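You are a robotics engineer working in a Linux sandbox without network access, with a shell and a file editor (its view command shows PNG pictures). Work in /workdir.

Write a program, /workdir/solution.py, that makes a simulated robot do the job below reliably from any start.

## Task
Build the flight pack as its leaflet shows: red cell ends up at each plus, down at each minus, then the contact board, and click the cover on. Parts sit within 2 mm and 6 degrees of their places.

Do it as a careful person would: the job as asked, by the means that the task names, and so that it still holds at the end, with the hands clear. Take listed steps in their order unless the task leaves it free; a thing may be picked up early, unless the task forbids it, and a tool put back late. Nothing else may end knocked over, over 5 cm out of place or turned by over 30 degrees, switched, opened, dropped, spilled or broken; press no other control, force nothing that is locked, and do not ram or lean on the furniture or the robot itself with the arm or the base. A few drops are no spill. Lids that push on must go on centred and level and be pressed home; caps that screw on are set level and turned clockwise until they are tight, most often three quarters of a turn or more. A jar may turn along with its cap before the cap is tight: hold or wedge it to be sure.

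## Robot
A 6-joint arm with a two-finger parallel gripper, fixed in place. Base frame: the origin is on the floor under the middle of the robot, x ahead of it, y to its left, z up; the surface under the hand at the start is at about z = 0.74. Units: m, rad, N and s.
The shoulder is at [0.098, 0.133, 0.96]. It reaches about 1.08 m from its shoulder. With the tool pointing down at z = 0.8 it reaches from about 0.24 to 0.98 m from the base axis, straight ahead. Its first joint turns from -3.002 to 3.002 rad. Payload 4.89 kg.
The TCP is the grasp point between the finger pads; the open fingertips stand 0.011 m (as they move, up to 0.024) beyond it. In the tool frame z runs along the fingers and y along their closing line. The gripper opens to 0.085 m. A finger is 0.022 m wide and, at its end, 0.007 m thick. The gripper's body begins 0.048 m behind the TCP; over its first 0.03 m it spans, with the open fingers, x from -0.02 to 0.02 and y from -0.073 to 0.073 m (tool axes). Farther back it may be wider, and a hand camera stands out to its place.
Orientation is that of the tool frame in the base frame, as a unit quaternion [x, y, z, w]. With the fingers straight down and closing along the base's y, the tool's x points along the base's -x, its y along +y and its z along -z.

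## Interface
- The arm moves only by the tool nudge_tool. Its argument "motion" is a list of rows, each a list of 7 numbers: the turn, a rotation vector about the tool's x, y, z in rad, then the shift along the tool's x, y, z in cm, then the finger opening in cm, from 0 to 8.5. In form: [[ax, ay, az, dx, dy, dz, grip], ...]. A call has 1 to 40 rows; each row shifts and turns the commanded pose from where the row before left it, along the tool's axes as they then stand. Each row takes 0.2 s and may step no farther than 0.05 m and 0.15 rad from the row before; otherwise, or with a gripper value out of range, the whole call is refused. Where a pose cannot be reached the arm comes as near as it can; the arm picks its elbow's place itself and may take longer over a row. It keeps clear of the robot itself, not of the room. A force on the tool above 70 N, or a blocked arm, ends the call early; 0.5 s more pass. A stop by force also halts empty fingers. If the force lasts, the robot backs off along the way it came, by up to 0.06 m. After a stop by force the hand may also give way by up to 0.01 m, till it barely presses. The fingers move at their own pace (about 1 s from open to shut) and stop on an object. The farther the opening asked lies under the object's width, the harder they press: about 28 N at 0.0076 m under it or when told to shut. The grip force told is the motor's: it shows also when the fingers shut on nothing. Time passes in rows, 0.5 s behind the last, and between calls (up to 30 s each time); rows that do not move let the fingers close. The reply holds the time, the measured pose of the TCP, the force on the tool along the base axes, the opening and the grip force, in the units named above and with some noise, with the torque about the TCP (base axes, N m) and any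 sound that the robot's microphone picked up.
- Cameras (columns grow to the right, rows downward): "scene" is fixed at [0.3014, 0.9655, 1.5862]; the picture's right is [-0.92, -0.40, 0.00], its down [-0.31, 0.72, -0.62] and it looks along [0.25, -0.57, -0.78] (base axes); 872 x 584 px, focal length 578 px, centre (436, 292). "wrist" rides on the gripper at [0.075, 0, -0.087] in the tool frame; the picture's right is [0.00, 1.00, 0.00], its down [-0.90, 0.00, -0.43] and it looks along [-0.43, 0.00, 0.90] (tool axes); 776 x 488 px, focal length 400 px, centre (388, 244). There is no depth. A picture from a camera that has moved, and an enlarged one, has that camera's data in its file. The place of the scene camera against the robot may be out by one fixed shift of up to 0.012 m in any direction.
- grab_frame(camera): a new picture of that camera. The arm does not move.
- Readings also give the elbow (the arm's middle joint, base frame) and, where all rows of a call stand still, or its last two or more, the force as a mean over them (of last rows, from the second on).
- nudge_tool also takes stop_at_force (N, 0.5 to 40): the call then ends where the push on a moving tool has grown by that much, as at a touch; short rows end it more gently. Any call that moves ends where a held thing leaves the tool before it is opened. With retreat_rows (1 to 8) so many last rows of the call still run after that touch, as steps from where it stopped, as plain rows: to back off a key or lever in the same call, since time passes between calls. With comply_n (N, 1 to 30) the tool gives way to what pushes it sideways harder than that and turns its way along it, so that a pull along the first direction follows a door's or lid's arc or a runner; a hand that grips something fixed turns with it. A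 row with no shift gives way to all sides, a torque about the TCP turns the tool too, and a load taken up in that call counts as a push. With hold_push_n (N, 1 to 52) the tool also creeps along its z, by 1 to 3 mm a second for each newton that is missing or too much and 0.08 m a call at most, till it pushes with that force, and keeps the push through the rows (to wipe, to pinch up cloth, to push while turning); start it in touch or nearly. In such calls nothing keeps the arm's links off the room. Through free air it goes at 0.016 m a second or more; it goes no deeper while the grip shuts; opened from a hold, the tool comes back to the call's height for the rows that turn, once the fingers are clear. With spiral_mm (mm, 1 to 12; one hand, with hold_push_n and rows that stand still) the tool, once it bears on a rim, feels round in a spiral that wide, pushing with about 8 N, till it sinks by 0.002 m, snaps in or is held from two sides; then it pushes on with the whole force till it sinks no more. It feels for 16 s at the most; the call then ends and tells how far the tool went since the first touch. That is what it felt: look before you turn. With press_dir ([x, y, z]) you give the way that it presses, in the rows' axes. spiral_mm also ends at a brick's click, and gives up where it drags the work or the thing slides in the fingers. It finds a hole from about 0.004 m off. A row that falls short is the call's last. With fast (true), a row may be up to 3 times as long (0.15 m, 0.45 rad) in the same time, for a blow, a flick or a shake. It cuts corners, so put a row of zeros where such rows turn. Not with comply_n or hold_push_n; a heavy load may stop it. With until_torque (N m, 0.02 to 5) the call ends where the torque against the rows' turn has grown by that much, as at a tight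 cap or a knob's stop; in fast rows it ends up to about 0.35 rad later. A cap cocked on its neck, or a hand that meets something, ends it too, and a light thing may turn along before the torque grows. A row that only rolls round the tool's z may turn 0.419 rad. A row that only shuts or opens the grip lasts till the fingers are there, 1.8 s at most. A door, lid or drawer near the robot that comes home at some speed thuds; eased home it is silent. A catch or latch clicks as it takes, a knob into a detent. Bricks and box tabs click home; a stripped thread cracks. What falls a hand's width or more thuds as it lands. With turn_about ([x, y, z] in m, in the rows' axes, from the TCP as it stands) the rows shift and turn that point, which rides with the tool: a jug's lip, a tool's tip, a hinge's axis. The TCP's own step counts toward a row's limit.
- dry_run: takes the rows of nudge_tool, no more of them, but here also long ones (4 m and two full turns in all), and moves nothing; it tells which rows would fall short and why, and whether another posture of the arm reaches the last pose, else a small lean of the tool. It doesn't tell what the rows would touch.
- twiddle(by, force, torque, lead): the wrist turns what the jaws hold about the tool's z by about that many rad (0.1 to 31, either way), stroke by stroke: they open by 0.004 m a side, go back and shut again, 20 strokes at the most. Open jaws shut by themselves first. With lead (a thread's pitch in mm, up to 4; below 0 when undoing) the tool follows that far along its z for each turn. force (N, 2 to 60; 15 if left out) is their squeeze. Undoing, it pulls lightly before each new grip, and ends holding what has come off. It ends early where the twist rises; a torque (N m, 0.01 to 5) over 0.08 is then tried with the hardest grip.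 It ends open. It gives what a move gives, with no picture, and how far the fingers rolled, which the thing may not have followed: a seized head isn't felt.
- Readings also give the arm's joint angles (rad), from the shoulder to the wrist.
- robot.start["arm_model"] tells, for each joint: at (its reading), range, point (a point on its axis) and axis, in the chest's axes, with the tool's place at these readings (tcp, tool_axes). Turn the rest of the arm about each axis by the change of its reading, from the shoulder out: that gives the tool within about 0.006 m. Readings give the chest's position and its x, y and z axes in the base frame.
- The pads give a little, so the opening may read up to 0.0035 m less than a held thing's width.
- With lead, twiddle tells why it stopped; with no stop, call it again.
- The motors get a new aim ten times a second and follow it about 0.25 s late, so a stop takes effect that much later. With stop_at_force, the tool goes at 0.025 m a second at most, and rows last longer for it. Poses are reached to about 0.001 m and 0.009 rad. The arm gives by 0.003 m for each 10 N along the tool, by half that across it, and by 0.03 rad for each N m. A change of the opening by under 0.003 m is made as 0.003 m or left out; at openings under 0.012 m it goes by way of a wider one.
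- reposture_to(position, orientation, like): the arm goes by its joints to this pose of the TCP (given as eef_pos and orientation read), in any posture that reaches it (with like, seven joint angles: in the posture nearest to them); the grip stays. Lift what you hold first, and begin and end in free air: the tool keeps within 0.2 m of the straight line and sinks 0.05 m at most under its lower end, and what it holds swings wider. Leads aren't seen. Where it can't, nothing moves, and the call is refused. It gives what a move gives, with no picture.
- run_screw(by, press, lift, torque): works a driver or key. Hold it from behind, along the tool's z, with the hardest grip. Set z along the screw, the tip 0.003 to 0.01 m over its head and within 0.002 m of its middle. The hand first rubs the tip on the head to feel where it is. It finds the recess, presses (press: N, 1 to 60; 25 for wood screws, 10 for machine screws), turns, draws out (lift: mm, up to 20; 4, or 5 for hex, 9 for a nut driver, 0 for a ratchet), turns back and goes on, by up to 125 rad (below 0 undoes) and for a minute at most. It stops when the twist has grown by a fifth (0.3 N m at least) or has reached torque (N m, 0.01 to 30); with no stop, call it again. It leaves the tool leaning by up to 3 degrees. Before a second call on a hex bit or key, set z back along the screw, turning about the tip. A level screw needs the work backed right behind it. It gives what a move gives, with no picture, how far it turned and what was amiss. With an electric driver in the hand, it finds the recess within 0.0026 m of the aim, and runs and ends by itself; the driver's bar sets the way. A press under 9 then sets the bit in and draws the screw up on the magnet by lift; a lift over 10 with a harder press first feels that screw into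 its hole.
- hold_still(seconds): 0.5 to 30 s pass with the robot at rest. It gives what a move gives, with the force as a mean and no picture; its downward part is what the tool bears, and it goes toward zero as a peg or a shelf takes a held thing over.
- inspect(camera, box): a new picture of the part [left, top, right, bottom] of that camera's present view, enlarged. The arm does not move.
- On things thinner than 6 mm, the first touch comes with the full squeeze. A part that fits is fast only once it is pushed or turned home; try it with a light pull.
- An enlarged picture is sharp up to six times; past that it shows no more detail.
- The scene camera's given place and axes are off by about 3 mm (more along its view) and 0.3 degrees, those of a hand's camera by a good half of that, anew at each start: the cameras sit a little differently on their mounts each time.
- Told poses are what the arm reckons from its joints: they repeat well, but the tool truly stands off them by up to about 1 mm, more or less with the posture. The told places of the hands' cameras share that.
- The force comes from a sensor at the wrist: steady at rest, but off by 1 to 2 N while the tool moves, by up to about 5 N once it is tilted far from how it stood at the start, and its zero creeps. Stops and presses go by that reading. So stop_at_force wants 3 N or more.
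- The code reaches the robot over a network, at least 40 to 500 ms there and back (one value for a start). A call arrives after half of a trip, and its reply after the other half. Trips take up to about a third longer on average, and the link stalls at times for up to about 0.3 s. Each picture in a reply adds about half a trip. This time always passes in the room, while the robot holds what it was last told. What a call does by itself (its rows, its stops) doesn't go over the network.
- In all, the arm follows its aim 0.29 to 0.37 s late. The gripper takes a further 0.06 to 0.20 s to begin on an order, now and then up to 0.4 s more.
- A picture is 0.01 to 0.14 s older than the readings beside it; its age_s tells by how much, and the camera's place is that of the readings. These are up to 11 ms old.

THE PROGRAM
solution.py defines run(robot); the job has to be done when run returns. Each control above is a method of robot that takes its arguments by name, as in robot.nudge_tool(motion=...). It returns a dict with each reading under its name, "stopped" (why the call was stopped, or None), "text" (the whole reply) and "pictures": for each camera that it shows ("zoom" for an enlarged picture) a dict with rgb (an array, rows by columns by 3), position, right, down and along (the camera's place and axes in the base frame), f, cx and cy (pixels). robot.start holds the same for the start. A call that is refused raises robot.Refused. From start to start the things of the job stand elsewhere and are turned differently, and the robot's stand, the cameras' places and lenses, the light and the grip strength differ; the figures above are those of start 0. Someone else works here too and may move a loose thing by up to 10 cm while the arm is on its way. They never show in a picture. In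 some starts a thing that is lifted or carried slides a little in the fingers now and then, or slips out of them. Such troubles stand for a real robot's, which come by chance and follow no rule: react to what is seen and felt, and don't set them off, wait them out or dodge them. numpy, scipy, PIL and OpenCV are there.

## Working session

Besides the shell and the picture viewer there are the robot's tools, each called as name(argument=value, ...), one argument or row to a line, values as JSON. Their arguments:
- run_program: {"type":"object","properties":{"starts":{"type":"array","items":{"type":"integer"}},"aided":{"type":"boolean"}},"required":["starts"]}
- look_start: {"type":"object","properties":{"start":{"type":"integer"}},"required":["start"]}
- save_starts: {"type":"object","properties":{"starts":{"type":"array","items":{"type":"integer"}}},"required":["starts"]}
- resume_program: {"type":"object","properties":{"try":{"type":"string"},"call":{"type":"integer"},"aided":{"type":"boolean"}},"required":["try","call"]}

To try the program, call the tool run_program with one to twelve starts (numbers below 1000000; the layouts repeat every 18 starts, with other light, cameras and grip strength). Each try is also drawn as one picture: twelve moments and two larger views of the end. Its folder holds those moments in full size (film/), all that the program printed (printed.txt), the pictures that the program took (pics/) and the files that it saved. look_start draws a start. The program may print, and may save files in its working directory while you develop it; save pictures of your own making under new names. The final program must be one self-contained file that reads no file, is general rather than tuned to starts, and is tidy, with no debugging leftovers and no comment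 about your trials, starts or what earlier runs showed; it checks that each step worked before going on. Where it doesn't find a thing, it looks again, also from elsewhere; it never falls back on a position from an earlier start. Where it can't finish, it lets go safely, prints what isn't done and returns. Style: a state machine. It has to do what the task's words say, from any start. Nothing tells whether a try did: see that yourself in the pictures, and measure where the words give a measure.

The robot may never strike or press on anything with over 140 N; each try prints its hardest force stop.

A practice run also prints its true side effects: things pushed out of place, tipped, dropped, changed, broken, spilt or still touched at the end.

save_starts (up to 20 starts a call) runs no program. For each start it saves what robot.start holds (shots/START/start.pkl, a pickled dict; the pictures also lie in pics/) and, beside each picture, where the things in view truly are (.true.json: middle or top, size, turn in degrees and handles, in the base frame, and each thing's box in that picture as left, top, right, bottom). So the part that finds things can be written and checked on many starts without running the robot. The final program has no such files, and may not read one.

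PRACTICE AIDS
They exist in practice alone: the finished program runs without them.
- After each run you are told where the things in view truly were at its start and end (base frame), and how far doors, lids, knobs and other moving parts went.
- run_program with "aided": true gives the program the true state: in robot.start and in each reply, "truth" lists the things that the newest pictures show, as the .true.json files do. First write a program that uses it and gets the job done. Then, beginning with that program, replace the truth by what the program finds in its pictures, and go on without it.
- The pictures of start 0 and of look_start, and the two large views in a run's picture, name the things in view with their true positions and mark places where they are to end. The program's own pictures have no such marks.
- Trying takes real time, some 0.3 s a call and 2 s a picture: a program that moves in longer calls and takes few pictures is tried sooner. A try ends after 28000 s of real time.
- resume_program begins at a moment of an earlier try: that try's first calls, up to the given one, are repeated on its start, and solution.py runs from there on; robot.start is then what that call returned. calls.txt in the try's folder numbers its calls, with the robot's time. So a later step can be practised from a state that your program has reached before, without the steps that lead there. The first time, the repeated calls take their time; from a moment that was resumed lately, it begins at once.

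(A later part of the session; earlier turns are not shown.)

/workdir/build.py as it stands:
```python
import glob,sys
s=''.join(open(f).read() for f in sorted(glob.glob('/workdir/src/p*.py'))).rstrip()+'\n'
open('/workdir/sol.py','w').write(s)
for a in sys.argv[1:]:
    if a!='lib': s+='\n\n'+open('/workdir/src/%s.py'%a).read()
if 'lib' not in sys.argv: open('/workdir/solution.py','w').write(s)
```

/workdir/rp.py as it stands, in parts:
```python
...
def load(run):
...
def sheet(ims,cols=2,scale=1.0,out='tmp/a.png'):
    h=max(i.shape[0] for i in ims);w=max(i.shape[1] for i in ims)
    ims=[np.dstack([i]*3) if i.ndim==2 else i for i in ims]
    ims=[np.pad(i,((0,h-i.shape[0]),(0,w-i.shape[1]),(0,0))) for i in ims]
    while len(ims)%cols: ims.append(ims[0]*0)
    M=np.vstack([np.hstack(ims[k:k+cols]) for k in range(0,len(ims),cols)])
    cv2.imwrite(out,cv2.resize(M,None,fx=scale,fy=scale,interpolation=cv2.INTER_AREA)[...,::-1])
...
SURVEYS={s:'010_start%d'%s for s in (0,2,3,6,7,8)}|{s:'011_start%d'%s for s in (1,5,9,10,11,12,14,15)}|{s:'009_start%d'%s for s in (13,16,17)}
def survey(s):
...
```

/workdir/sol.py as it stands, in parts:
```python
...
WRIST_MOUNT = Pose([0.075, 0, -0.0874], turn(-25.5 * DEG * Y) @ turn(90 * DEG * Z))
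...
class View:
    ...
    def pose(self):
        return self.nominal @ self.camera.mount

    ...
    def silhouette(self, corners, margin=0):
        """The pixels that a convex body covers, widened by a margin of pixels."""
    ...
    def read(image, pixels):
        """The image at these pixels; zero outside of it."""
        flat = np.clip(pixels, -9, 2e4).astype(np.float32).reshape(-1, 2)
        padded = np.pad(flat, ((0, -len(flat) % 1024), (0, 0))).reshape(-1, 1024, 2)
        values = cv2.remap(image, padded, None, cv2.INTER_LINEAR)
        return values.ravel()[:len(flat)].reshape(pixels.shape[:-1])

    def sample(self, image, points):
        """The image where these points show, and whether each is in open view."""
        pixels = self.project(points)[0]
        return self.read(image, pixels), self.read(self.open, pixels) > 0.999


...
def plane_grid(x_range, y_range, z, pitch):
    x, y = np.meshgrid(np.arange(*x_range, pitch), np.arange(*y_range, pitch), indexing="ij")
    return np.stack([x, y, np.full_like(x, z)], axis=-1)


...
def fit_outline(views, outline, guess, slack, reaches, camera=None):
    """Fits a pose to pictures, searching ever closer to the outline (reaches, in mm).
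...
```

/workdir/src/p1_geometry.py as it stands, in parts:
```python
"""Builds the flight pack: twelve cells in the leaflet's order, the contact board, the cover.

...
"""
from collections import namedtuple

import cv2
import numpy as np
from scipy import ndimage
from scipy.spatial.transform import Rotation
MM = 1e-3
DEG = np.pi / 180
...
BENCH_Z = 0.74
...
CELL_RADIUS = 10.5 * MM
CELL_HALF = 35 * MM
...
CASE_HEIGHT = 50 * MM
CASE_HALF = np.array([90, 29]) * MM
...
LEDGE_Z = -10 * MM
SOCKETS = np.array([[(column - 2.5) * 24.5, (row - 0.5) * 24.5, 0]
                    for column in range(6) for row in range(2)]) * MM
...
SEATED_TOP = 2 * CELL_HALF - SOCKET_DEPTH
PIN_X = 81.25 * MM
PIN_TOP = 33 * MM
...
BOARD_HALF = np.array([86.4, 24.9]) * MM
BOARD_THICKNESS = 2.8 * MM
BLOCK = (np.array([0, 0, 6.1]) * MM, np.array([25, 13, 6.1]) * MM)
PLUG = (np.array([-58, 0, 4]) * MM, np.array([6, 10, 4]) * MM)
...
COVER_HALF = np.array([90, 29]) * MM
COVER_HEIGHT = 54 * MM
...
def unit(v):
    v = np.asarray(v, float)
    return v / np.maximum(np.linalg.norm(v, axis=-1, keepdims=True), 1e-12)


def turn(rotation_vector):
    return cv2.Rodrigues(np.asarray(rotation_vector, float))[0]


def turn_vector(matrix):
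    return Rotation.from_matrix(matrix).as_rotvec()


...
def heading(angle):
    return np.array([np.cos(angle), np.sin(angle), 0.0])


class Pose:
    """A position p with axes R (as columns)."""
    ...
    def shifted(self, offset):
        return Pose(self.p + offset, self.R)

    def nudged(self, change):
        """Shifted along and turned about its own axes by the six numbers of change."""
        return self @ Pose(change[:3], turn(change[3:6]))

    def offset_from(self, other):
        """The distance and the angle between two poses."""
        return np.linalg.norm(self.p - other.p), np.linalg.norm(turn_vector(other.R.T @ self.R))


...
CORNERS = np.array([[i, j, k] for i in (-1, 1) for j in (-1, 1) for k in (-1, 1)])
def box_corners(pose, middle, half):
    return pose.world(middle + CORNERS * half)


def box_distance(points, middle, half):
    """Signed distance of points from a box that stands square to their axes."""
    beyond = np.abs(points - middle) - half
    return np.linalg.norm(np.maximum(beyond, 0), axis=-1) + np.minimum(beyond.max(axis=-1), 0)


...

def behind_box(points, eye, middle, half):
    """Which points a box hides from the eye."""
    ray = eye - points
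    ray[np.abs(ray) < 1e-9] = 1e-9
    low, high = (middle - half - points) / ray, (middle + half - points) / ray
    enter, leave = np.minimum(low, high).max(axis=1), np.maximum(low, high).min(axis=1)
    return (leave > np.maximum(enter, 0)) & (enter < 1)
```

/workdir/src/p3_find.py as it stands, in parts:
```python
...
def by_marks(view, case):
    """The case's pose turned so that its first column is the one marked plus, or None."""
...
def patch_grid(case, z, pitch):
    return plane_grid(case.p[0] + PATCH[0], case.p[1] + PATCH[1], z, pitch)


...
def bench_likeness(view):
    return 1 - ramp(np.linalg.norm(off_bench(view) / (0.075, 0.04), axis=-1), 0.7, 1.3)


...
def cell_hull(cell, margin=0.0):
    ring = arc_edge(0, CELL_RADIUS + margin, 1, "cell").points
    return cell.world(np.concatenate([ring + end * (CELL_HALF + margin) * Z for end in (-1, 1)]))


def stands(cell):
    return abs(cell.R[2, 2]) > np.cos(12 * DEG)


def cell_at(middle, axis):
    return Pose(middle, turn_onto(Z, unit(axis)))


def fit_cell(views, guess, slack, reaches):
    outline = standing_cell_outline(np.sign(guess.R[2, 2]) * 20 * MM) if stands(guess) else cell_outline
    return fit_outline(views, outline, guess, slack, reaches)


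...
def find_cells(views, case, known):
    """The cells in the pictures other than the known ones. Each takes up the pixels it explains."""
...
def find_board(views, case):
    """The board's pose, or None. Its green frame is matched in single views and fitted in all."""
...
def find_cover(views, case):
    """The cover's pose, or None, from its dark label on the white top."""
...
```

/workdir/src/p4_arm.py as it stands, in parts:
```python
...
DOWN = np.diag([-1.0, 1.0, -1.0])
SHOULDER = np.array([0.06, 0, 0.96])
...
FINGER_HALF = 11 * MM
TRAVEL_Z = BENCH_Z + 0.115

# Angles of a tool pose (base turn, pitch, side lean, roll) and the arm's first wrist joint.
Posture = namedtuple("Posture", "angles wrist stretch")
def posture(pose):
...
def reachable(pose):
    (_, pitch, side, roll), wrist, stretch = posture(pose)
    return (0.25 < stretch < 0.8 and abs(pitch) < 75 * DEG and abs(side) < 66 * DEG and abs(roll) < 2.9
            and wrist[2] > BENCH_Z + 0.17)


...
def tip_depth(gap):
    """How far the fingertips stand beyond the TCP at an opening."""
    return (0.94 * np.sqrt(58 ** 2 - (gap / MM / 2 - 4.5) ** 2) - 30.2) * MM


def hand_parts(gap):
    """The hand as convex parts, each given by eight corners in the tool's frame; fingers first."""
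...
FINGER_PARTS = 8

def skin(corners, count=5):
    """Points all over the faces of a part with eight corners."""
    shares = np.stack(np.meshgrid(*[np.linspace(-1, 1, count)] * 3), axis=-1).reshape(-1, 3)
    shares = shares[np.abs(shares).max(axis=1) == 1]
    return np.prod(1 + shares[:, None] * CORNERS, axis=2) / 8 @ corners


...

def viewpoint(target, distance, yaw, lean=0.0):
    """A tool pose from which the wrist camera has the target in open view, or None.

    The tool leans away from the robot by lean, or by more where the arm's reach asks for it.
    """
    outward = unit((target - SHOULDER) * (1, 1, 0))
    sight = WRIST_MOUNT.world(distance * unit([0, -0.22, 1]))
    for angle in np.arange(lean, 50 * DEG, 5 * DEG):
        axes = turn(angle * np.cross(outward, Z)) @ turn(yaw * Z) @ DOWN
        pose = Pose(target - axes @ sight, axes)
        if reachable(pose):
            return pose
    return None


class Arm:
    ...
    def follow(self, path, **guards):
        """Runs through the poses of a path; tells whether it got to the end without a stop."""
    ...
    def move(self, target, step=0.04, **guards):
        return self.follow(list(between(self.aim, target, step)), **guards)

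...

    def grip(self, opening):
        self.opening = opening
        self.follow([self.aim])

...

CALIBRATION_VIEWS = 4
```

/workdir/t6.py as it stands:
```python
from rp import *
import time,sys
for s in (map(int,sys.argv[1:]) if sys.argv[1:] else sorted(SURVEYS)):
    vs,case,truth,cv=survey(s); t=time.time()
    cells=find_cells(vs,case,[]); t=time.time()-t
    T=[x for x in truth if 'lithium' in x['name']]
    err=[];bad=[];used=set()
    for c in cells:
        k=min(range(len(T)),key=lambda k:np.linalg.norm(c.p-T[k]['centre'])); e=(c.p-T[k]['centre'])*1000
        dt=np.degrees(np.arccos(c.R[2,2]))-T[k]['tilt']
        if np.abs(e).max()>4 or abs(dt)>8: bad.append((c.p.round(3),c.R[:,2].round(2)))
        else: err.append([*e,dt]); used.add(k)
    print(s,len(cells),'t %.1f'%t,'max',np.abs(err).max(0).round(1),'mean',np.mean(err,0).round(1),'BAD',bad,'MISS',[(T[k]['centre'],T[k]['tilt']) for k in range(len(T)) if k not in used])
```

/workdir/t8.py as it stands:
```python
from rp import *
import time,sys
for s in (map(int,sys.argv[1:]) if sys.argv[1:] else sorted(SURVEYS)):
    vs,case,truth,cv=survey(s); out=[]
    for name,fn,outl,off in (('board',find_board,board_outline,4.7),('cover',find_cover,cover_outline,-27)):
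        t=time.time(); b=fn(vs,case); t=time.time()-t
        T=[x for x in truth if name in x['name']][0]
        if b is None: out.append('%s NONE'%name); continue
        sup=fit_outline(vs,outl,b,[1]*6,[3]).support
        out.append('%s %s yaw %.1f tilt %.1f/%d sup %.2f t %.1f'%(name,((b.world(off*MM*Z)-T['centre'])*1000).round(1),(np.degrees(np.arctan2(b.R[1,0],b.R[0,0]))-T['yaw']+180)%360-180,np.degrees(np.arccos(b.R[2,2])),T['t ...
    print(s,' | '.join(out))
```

View /workdir/tmp/a.png

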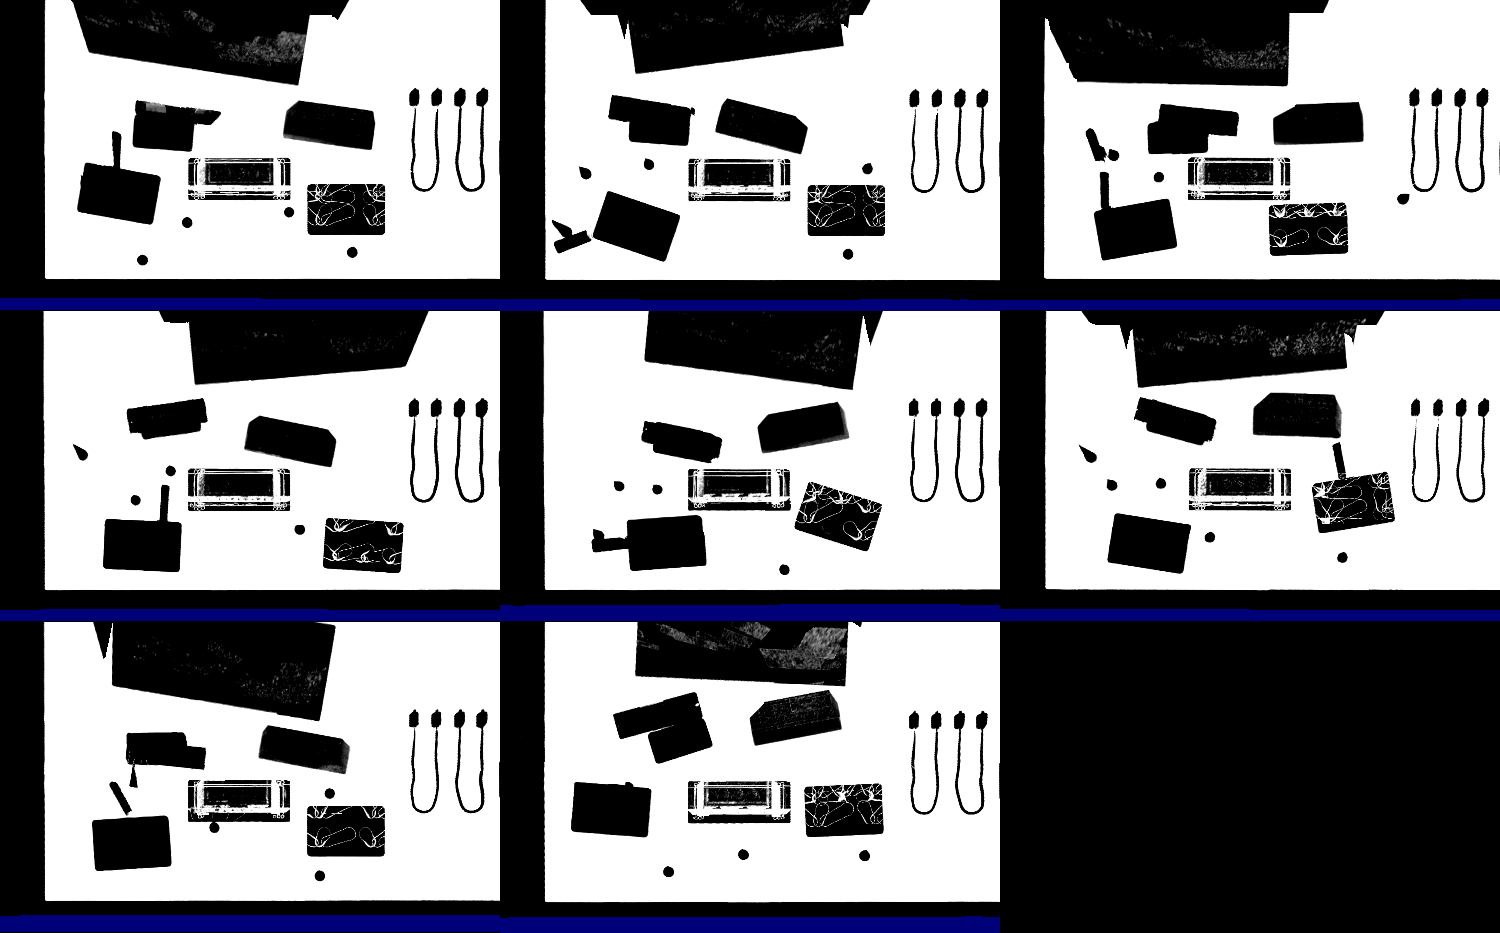

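```bash
cd /workdir
cat > src/p5_world.py <<'EOF'
# ---------------------------------------------------------------------------- the loose parts

def tool_axes(closing, forward):
    return np.stack([np.cross(closing, forward), closing, forward], axis=1)


class Part:
    """A loose part. Its grips are tool poses in its own frame, each with a cost."""

    def __init__(self, pose):
        self.pose = pose

    def solids(self):
        return [self.pose.world(corners) for corners in self.shape]

    def grip_at(self, tips, closing, forward):
        return Pose(tips - tip_depth(self.width) * forward, tool_axes(closing, forward))


class Cell(Part):
    name = "cell"
    width, opening = 2 * CELL_RADIUS, 35 * MM
    shape = [cell_hull(Pose())]

    def fit(self, views, guess, slack, reaches, held=False):
        if held:
            return fit_outline(views, cell_outline, guess, slack, reaches)
        return fit_cell(views, guess, slack, reaches)

    def grips(self, end):
        """Grips from the end that is to be on top (1: the red one), or across the middle (0)."""
        up = Z * (end or 1)
        level = self.pose.R.T @ (X if stands(self.pose) else np.cross(Z, self.pose.R[:, 2]))
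        level = unit(level * (1, 1, 0))
        for spin, slant, camera_side in product(range(0, 360, 15), (0, 15, 30, 45, 55, 63) if end else (90,), (1, -1)):
            closing = turn(spin * DEG * Z) @ level
            across = np.cross(closing, up)
            forward = across * np.sin(slant * DEG) - up * np.cos(slant * DEG)
            lean = np.arccos(-(self.pose.R @ forward)[2]) / DEG
            if lean > 55 or slant == 0 and camera_side < 0:
                continue
            for down, beyond in product((20, 15, 27) if end else (35, 25, 45), (8.5, 5.5) if slant > 30 else (0,)):
                past_axis = beyond - FINGER_HALF / MM * np.cos(slant * DEG) if beyond else 0
                grip = self.grip_at((CELL_HALF - down * MM) * up + past_axis * MM * across,
                                    camera_side * closing, forward)
                end_on = abs(unit(grip.world(WRIST_MOUNT.p))[2]) > np.cos(22 * DEG)
                yield ((lean / 35) ** 2 + bool(end) * (slant / 35) ** 2 + 3 * end_on + (beyond == 5.5)
                       + 0.7 * (down not in (20, 35)) + 5 * abs((self.pose.R @ closing)[2])), grip

    def rests(self, spot):
        return [cell_at(spot + CELL_RADIUS * Z, heading(yaw * DEG)).nudged([0, 0, 0, 0, 0, spin * DEG])
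                for yaw in range(0, 360, 45) for spin in range(0, 360, 15)]


class Board(Part):
    name = "contact board"
    width, opening = 2 * BLOCK[1][0], 62 * MM
    shape = [box_corners(Pose(), -BOARD_THICKNESS / 2 * Z, [*BOARD_HALF, BOARD_THICKNESS / 2]),
             box_corners(Pose(), *BLOCK), box_corners(Pose(), *PLUG)]
    in_pack = Pose((SEATED_TOP + BOARD_THICKNESS) * Z)

    def fit(self, views, guess, slack, reaches, held=False):
        return fit_outline(views, board_outline, guess, slack, reaches)

    def grips(self, end=0):
        """Grips on the ends of the black block, which leave both holes in the camera's view."""
        for slant, side in product(np.arange(-30, 31, 6) * DEG, (1, -1)):
            tips = (2 * MM + FINGER_HALF * abs(np.sin(slant))) * Z
            yield (slant / (15 * DEG)) ** 2, self.grip_at(tips, side * X, turn(slant * X) @ -Z)

    def rests(self, spot):
        return [Pose(spot + 2 * BOARD_THICKNESS * Z, turn(yaw * DEG * Z)) for yaw in (-90, 90)]


class Cover(Part):
    name = "cover"
    width, opening = 2 * COVER_HALF[1], 74 * MM
    shape = [box_corners(Pose(), -COVER_HEIGHT / 2 * Z, [*COVER_HALF, COVER_HEIGHT / 2])]
    in_pack = Pose((LEDGE_Z + COVER_HEIGHT) * Z)

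    def fit(self, views, guess, slack, reaches, held=False):
        return fit_outline(views, cover_outline, guess, slack, reaches)

    def grips(self, end=0):
        for slant, along, side in product((0, -12, 12), (0, -15, 15, -30, 30), (1, -1)):
            yield (abs(slant) / 6 + abs(along) / 10,
                   self.grip_at(np.array([along, 0, -20]) * MM, side * Y, turn(slant * DEG * Y) @ -Z))

    def rests(self, spot):
        return [Pose(spot + COVER_HEIGHT * Z, turn(yaw * DEG * Z)) for yaw in (-90, 90)]


# ---------------------------------------------------------------------------- the bench

def disc(radius):
    size = 2 * int(round(radius / MM)) + 1
    return cv2.getStructuringElement(cv2.MORPH_ELLIPSE, (size, size))


class Terrain:
    """Heights over the patch of bench, in millimetre squares."""

    def __init__(self, corner, heights):
        self.corner, self.heights = corner, heights
        self.widened = {}

    def squares(self, points):
        return np.round((points[..., :2] - self.corner) / MM).astype(np.int32)

    def at(self, image, points):
        index = np.clip(self.squares(points), 0, np.array(image.shape) - 1)
        return image[index[..., 0], index[..., 1]]

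    def with_solids(self, solids):
        tops = np.zeros_like(self.heights)
        for corners in sorted(solids, key=lambda corners: corners[:, 2].max()):
            cv2.fillConvexPoly(tops, cv2.convexHull(self.squares(corners)[:, ::-1].copy()), corners[:, 2].max())
        return Terrain(self.corner, np.maximum(self.heights, tops))

    def lift_needed(self, points, margin):
        """How far the points must rise to clear everything that lies within margin to their sides."""
        if margin not in self.widened:
            self.widened[margin] = cv2.dilate(self.heights, disc(margin))
        return (self.at(self.widened[margin], points) - points[:, 2]).max() + 1.5 * MM


class Bench:
    """What is known to stand on the bench and to sit in the pack."""

    LOW_THINGS = 26 * MM
    LEAFLET_SLOPE = 2.0

    def __init__(self, case):
        self.case = case
        self.seated = {}
        self.in_pack = []
        self.loose = []
        self.bare = self.floor = self.fixed_floor = None

    def seat(self, socket, red_up):
        return cell_at(self.case.world(SOCKETS[socket] + (SEATED_TOP - CELL_HALF) * Z), Z if red_up else -Z)

    def seated_cells(self):
        return [self.seat(socket, red_up) for socket, red_up in self.seated.items()]

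    def empty_sockets(self):
        return [socket for socket in range(len(SOCKETS)) if socket not in self.seated]

    def pack_solids(self):
        pins = [box_corners(self.case, [side * PIN_X, 0, 0], [4 * MM, 4 * MM, PIN_TOP]) for side in (-1, 1)]
        parts = [solid for part in self.in_pack for solid in part.solids()]
        return pins + parts + [cell_hull(cell) for cell in self.seated_cells()]

    def solids(self, without=None):
        case = box_corners(self.case, -CASE_HEIGHT / 2 * Z, [*CASE_HALF, CASE_HEIGHT / 2])
        return [case, *self.pack_solids(),
                *(solid for part in self.loose if part is not without for solid in part.solids())]

    def map_floor(self, views):
        """Where no picture shows bare bench there stands a known part, a low thing or the leaflet."""
        grid = patch_grid(self.case, BENCH_Z, MM)
        bare = np.zeros(grid.shape[:2], bool)
        for view in views:
            likeness, seen = view.sample(cv2.erode(bench_likeness(view), disc(MM)), grid)
            bare |= seen & (likeness > 0.5)
        bare = cv2.morphologyEx(bare.astype(np.uint8), cv2.MORPH_OPEN, disc(2 * MM))
        on_bench = np.zeros_like(bare)
        cv2.fillConvexPoly(on_bench, cv2.convexHull(cv2.findNonZero(bare)), 1)
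        flat = Terrain(grid[0, 0, :2], np.zeros(bare.shape, np.float32))
        known = flat.with_solids([solid for part in self.loose for solid in part.solids()]).heights > 0
        covered = (1 - bare) & (1 - cv2.dilate(known.astype(np.uint8), disc(7 * MM)))
        behind = covered * (grid[..., 0] > self.case.p[0] + 0.12)
        leaflet = cv2.dilate(cv2.morphologyEx(behind, cv2.MORPH_OPEN, np.ones((90, 90))), np.ones((21, 61)))
        slope = (BENCH_Z + self.LEAFLET_SLOPE * MM * np.cumsum(leaflet, axis=0)).astype(np.float32)
        low = cv2.morphologyEx(covered & on_bench, cv2.MORPH_OPEN, disc(2 * MM))
        self.bare = (1 - covered) & on_bench
        self.fixed_floor = Terrain(flat.corner, slope)
        self.floor = Terrain(flat.corner, np.maximum(slope, np.float32(BENCH_Z + self.LOW_THINGS * low)))

    def terrain(self, without=None, low_things=True):
        return (self.floor if low_things else self.fixed_floor).with_solids(self.solids(without))

    def free_spot(self):
        """The point of bare bench, within easy reach, that lies farthest from everything."""
        grid = patch_grid(self.case, BENCH_Z, MM)
        free = self.bare & (self.terrain().heights < BENCH_Z + MM)
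        room = cv2.distanceTransform(np.pad(free, 1), cv2.DIST_L2, 5)[1:-1, 1:-1]
        reach = np.linalg.norm((grid - SHOULDER)[..., :2], axis=-1)
        room[(reach < 0.45) | (reach > 0.78)] = 0
        return grid[np.unravel_index(room.argmax(), room.shape)]

    def changed_near(self, view, point):
        """Whether a picture shows something on the bench near a point where it was bare."""
        spots = plane_grid(point[0] + np.array([-0.08, 0.08]), point[1] + np.array([-0.08, 0.08]), BENCH_Z, 3 * MM)
        strange = 1 - bench_likeness(view)
        for solid in self.solids():
            strange[view.silhouette(solid, 10)] = 0
        values, seen = view.sample(strange, spots)
        was_bare = self.floor.at(cv2.erode(self.bare, disc(20 * MM)), spots) > 0
        return (seen & was_bare & (values > 0.7)).sum() > 25


# ---------------------------------------------------------------------------- planning

# goal is where the part is to rest, and drop how far above that the fingers have to let it go.
Plan = namedtuple("Plan", "part grip goal drop cost")

SIDE_MARGINS = ((7 * MM, 0), (4 * MM, 1), (2 * MM, 3))
RELEASE_PLAY = 7 * MM


def reachable_from_above(pose):
    return reachable(pose) and reachable(pose.shifted(0.11 * Z))


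def best_goal(terrain, part, grip, goals, most_drop, near):
    """The cost, goal and drop at which the hand gets lowest, with a turn close to the tool pose near."""
    points = hand_points(part.width + RELEASE_PLAY)
    options = []
    for goal in goals:
        tool = goal @ grip
        drop = max(0.0, terrain.lift_needed(tool.world(points), 2 * MM))
        if drop <= most_drop and reachable_from_above(tool):
            options.append((drop / (20 * MM) + 0.5 * tool.offset_from(near)[1], goal, drop))
    return min(options, key=lambda option: option[0], default=None)


def plan_transfer(terrain, part, grips, goals, most_drop, near):
    """The cheapest grip that is clear and within reach both at the part and at a goal, or None."""
    points = np.concatenate([hand_points(part.opening), hand_points(part.width)])
    picks = []
    for cost, grip in grips:
        tool = part.pose @ grip
        hand = tool.world(points)
        crowding = next((extra for margin, extra in SIDE_MARGINS if terrain.lift_needed(hand, margin) <= 0), None)
        if crowding is not None and reachable_from_above(tool):
            picks.append((cost + crowding + 0.1 * tool.offset_from(near)[1], grip))
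    plans = []
    for cost, grip in sorted(picks, key=lambda pick: pick[0])[:60]:
        option = best_goal(terrain, part, grip, goals, most_drop, near)
        if option:
            plans.append(Plan(part, grip, option[1], option[2], cost + 0.3 * option[0]))
        if len(plans) == 4:
            break
    return min(plans, key=lambda plan: plan.cost, default=None)


EOF
python3 - <<'EOF'
s=open('src/p1_geometry.py').read()
s=s.replace("from collections import namedtuple\n","from collections import namedtuple\nfrom enum import Enum\nfrom functools import lru_cache\nfrom itertools import product\n")
a=s.index('def box_distance'); b=s.index('def behind_box')
s=s[:a]+s[b:]
open('src/p1_geometry.py','w').write(s)
s=open('src/p4_arm.py').read()
a=s.index('def skin'); b=s.index('def viewpoint')
s=s[:a]+'''def skin(corners, spacing):
    """Points all over the faces of a part with eight corners."""
    counts = [int(np.linalg.norm(corners[i] - corners[0]) / spacing) + 2 for i in (4, 2, 1)]
    shares = np.array(list(product(*(np.linspace(-1, 1, count) for count in counts))))
    shares = shares[np.abs(shares).max(axis=1) == 1]
    return np.prod(1 + shares[:, None] * CORNERS, axis=2) / 8 @ corners


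@lru_cache(maxsize=None)
def hand_points(gap):
    return np.concatenate([skin(corners, 6 * MM if index < FINGER_PARTS else 16 * MM)
                           for index, corners in enumerate(hand_parts(gap))])


'''+s[b:]
s=s.replace('''    def grip(self, opening):''','''    def align(self, target, point):
        """Moves to the target so that a point of the tool's frame ends as near as it can to its place."""
        place = target.world(point)
        arrived = self.move(target, 0.015)
        for _ in range(3):
            twist = turn_vector(target.R @ self.pose.R.T)
            twist[np.abs(twist) < 0.0055] = 0
            shift = place - Pose(self.pose.p, turn(twist) @ self.pose.R).world(point)
            shift[np.abs(shift) < (0.55 * MM, 0.55 * MM, 2 * MM)] = 0
            if not arrived or not (twist.any() or shift.any()):
                break
            arrived = self.follow([Pose(self.aim.p + shift, turn(twist) @ self.aim.R)])
        return arrived

    def lower(self, depth, force):
        """Sinks straight down, and stops early where the push has grown by force."""
        return self.move(self.aim.shifted(-depth * Z), 5 * MM, stop_at_force=force)

    def grip(self, opening):''')
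s=s.replace('''CALIBRATION_VIEWS = 4


''','')
s=s.replace('''TRAVEL_Z = BENCH_Z + 0.115
''','''TRAVEL_Z = BENCH_Z + 0.115
CALIBRATION_VIEWS = 4
''')
open('src/p4_arm.py','w').write(s)
EOF
python3 build.py lib; cat > t10.py <<'EOF'
from rp import *
import time,sys,os
def world(s):
    vs,case,truth,cv=survey(s); fn='tmp/w%d.pkl'%s
    if not os.path.exists(fn):
        pickle.dump(([(c.p,c.R) for c in find_cells(vs,case,[])],[(b.p,b.R) for b in (find_board(vs,case),find_cover(vs,case))]),open(fn,'wb'))
    c,b=pickle.load(open(fn,'rb'))
    B=Bench(by_marks(cv[3],case)); B.loose=[Cell(Pose(*x)) for x in c]+[Board(Pose(*b[0])),Cover(Pose(*b[1]))]
    B.map_floor(vs); return B
def desc(p):
    if p is None: return 'NONE'
    a=p.part.pose@p.grip; b=p.goal@p.grip
    return 'cost %.1f lean %d/%d drop %.0f'%(p.cost,np.degrees(np.arccos(-a.R[2,2])),np.degrees(np.arccos(np.clip(-b.R[2,2],-1,1))),p.drop*1000)+' pick %s place %s'%(np.degrees(posture(a).angles[1:]).round().astype(int),np.degrees(posture(b).angles[1:]).round().astype(int))
if __name__=='__main__':
  ims=[]
  for s in (map(int,sys.argv[1:]) if sys.argv[1:] else sorted(SURVEYS)):
    B=world(s); near=Pose(B.case.p,turn(np.pi/2*Z)@DOWN); t=time.time(); mx=0
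    if len(ims)<6: im=np.clip((B.terrain().heights-0.74)*2500+20*B.bare,0,255).astype(np.uint8); cv2.circle(im,tuple(int(c) for c in B.floor.squares(B.free_spot())[::-1]),8,255,1); ims.append(im[::-1,::-1])
    for k in range(12):
        red=(k//2)%2==0; goals=[B.seat(k,red).nudged([0,0,0,0,0,a*DEG]) for a in range(0,360,15)]
        cells=[c for c in B.loose if isinstance(c,Cell)]
        cand=[c for c in cells if stands(c.pose) and (c.pose.R[2,2]>0)==red] or [c for c in cells if not stands(c.pose)]
        plans=[plan_transfer(B.terrain(c),c,c.grips(1 if red else -1),goals,36*MM,near) for c in cand]
        ok=[p for p in plans if p]
        if not ok: print(s,k,'NONE',[c.pose.p.round(3) for c in cand]); B.seated[k]=red; continue
        p=min(ok,key=lambda p:p.cost)
        if p.cost>1.2: print(s,k,p.part.pose.p.round(3),desc(p))
        B.loose.remove(p.part); B.seated[k]=red
    for part in B.loose[-2:]:
        p=plan_transfer(B.terrain(part),part,part.grips(),[B.case@part.in_pack],0,near)
        if p is None or p.cost>1: print(s,part.name,desc(p))
        B.loose.remove(part)
  print('t',time.time()-t)
  sheet(ims,3,0.5)
EOF
python3 t10.py
```

```text
1 9 NONE [array([0.651, 0.652, 0.754])]
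1 contact board cost 2.9 lean 6/23 drop 0 pick [  5   3 144] place [ 22   9 -21]
2 contact board cost 1.8 lean 17/17 drop 0 pick [-16  -8 -24] place [ 17   6 161]
5 9 NONE [array([0.522, 0.74 , 0.75 ])]
5 contact board cost 1.0 lean 11/11 drop 0 pick [ -9  -8 138] place [ 11   5 -22]
6 9 [0.767 0.673 0.776] cost 1.9 lean 29/29 drop 18 pick [-16  26  58] place [ 11  28 112]
6 contact board cost 3.0 lean 7/24 drop 0 pick [ -4  -6 152] place [-21 -11 154]
7 8 NONE [array([0.573, 0.626, 0.752]), array([0.657, 0.644, 0.752])]
7 9 NONE [array([0.573, 0.626, 0.752]), array([0.657, 0.644, 0.752])]
9 9 NONE [array([0.672, 0.666, 0.75 ])]
10 9 [0.621 0.459 0.751] cost 8.7 lean 35/54 drop 12 pick [ 32  15 -22] place [ 49  28 158]
10 11 NONE []
11 contact board cost 1.8 lean 9/17 drop 0 pick [  6   7 134] place [ 17   7 -21]
12 contact board cost 2.9 lean 4/24 drop 0 pick [  4   2 -21] place [-21 -12 -29]
13 9 NONE [array([0.636, 0.667, 0.75 ])]
13 contact board cost 1.8 lean 18/18 drop 0 pick [-14 -12 141] place [-17  -7 158]
14 9 NONE [array([0.654, 0.212, 0.751])]
15 9 NONE [array([0.537, 0.648, 0.751])]
16 8 [0.701 0.664 0.764] cost 7.0 lean 13/63 drop 14 pick [ -8  11 140] place [ 24  60 -63]
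16 9 NONE [array([0.65 , 0.694, 0.752])]
17 9 [0.663 0.767 0.781] cost 1.9 lean 30/29 drop 18 pick [-19  23  48] place [ 16  26 123]
17 contact board cost 2.9 lean 22/23 drop 0 pick [-21  -7 -17] place [ 22  10 158]
t 17.632899284362793
```

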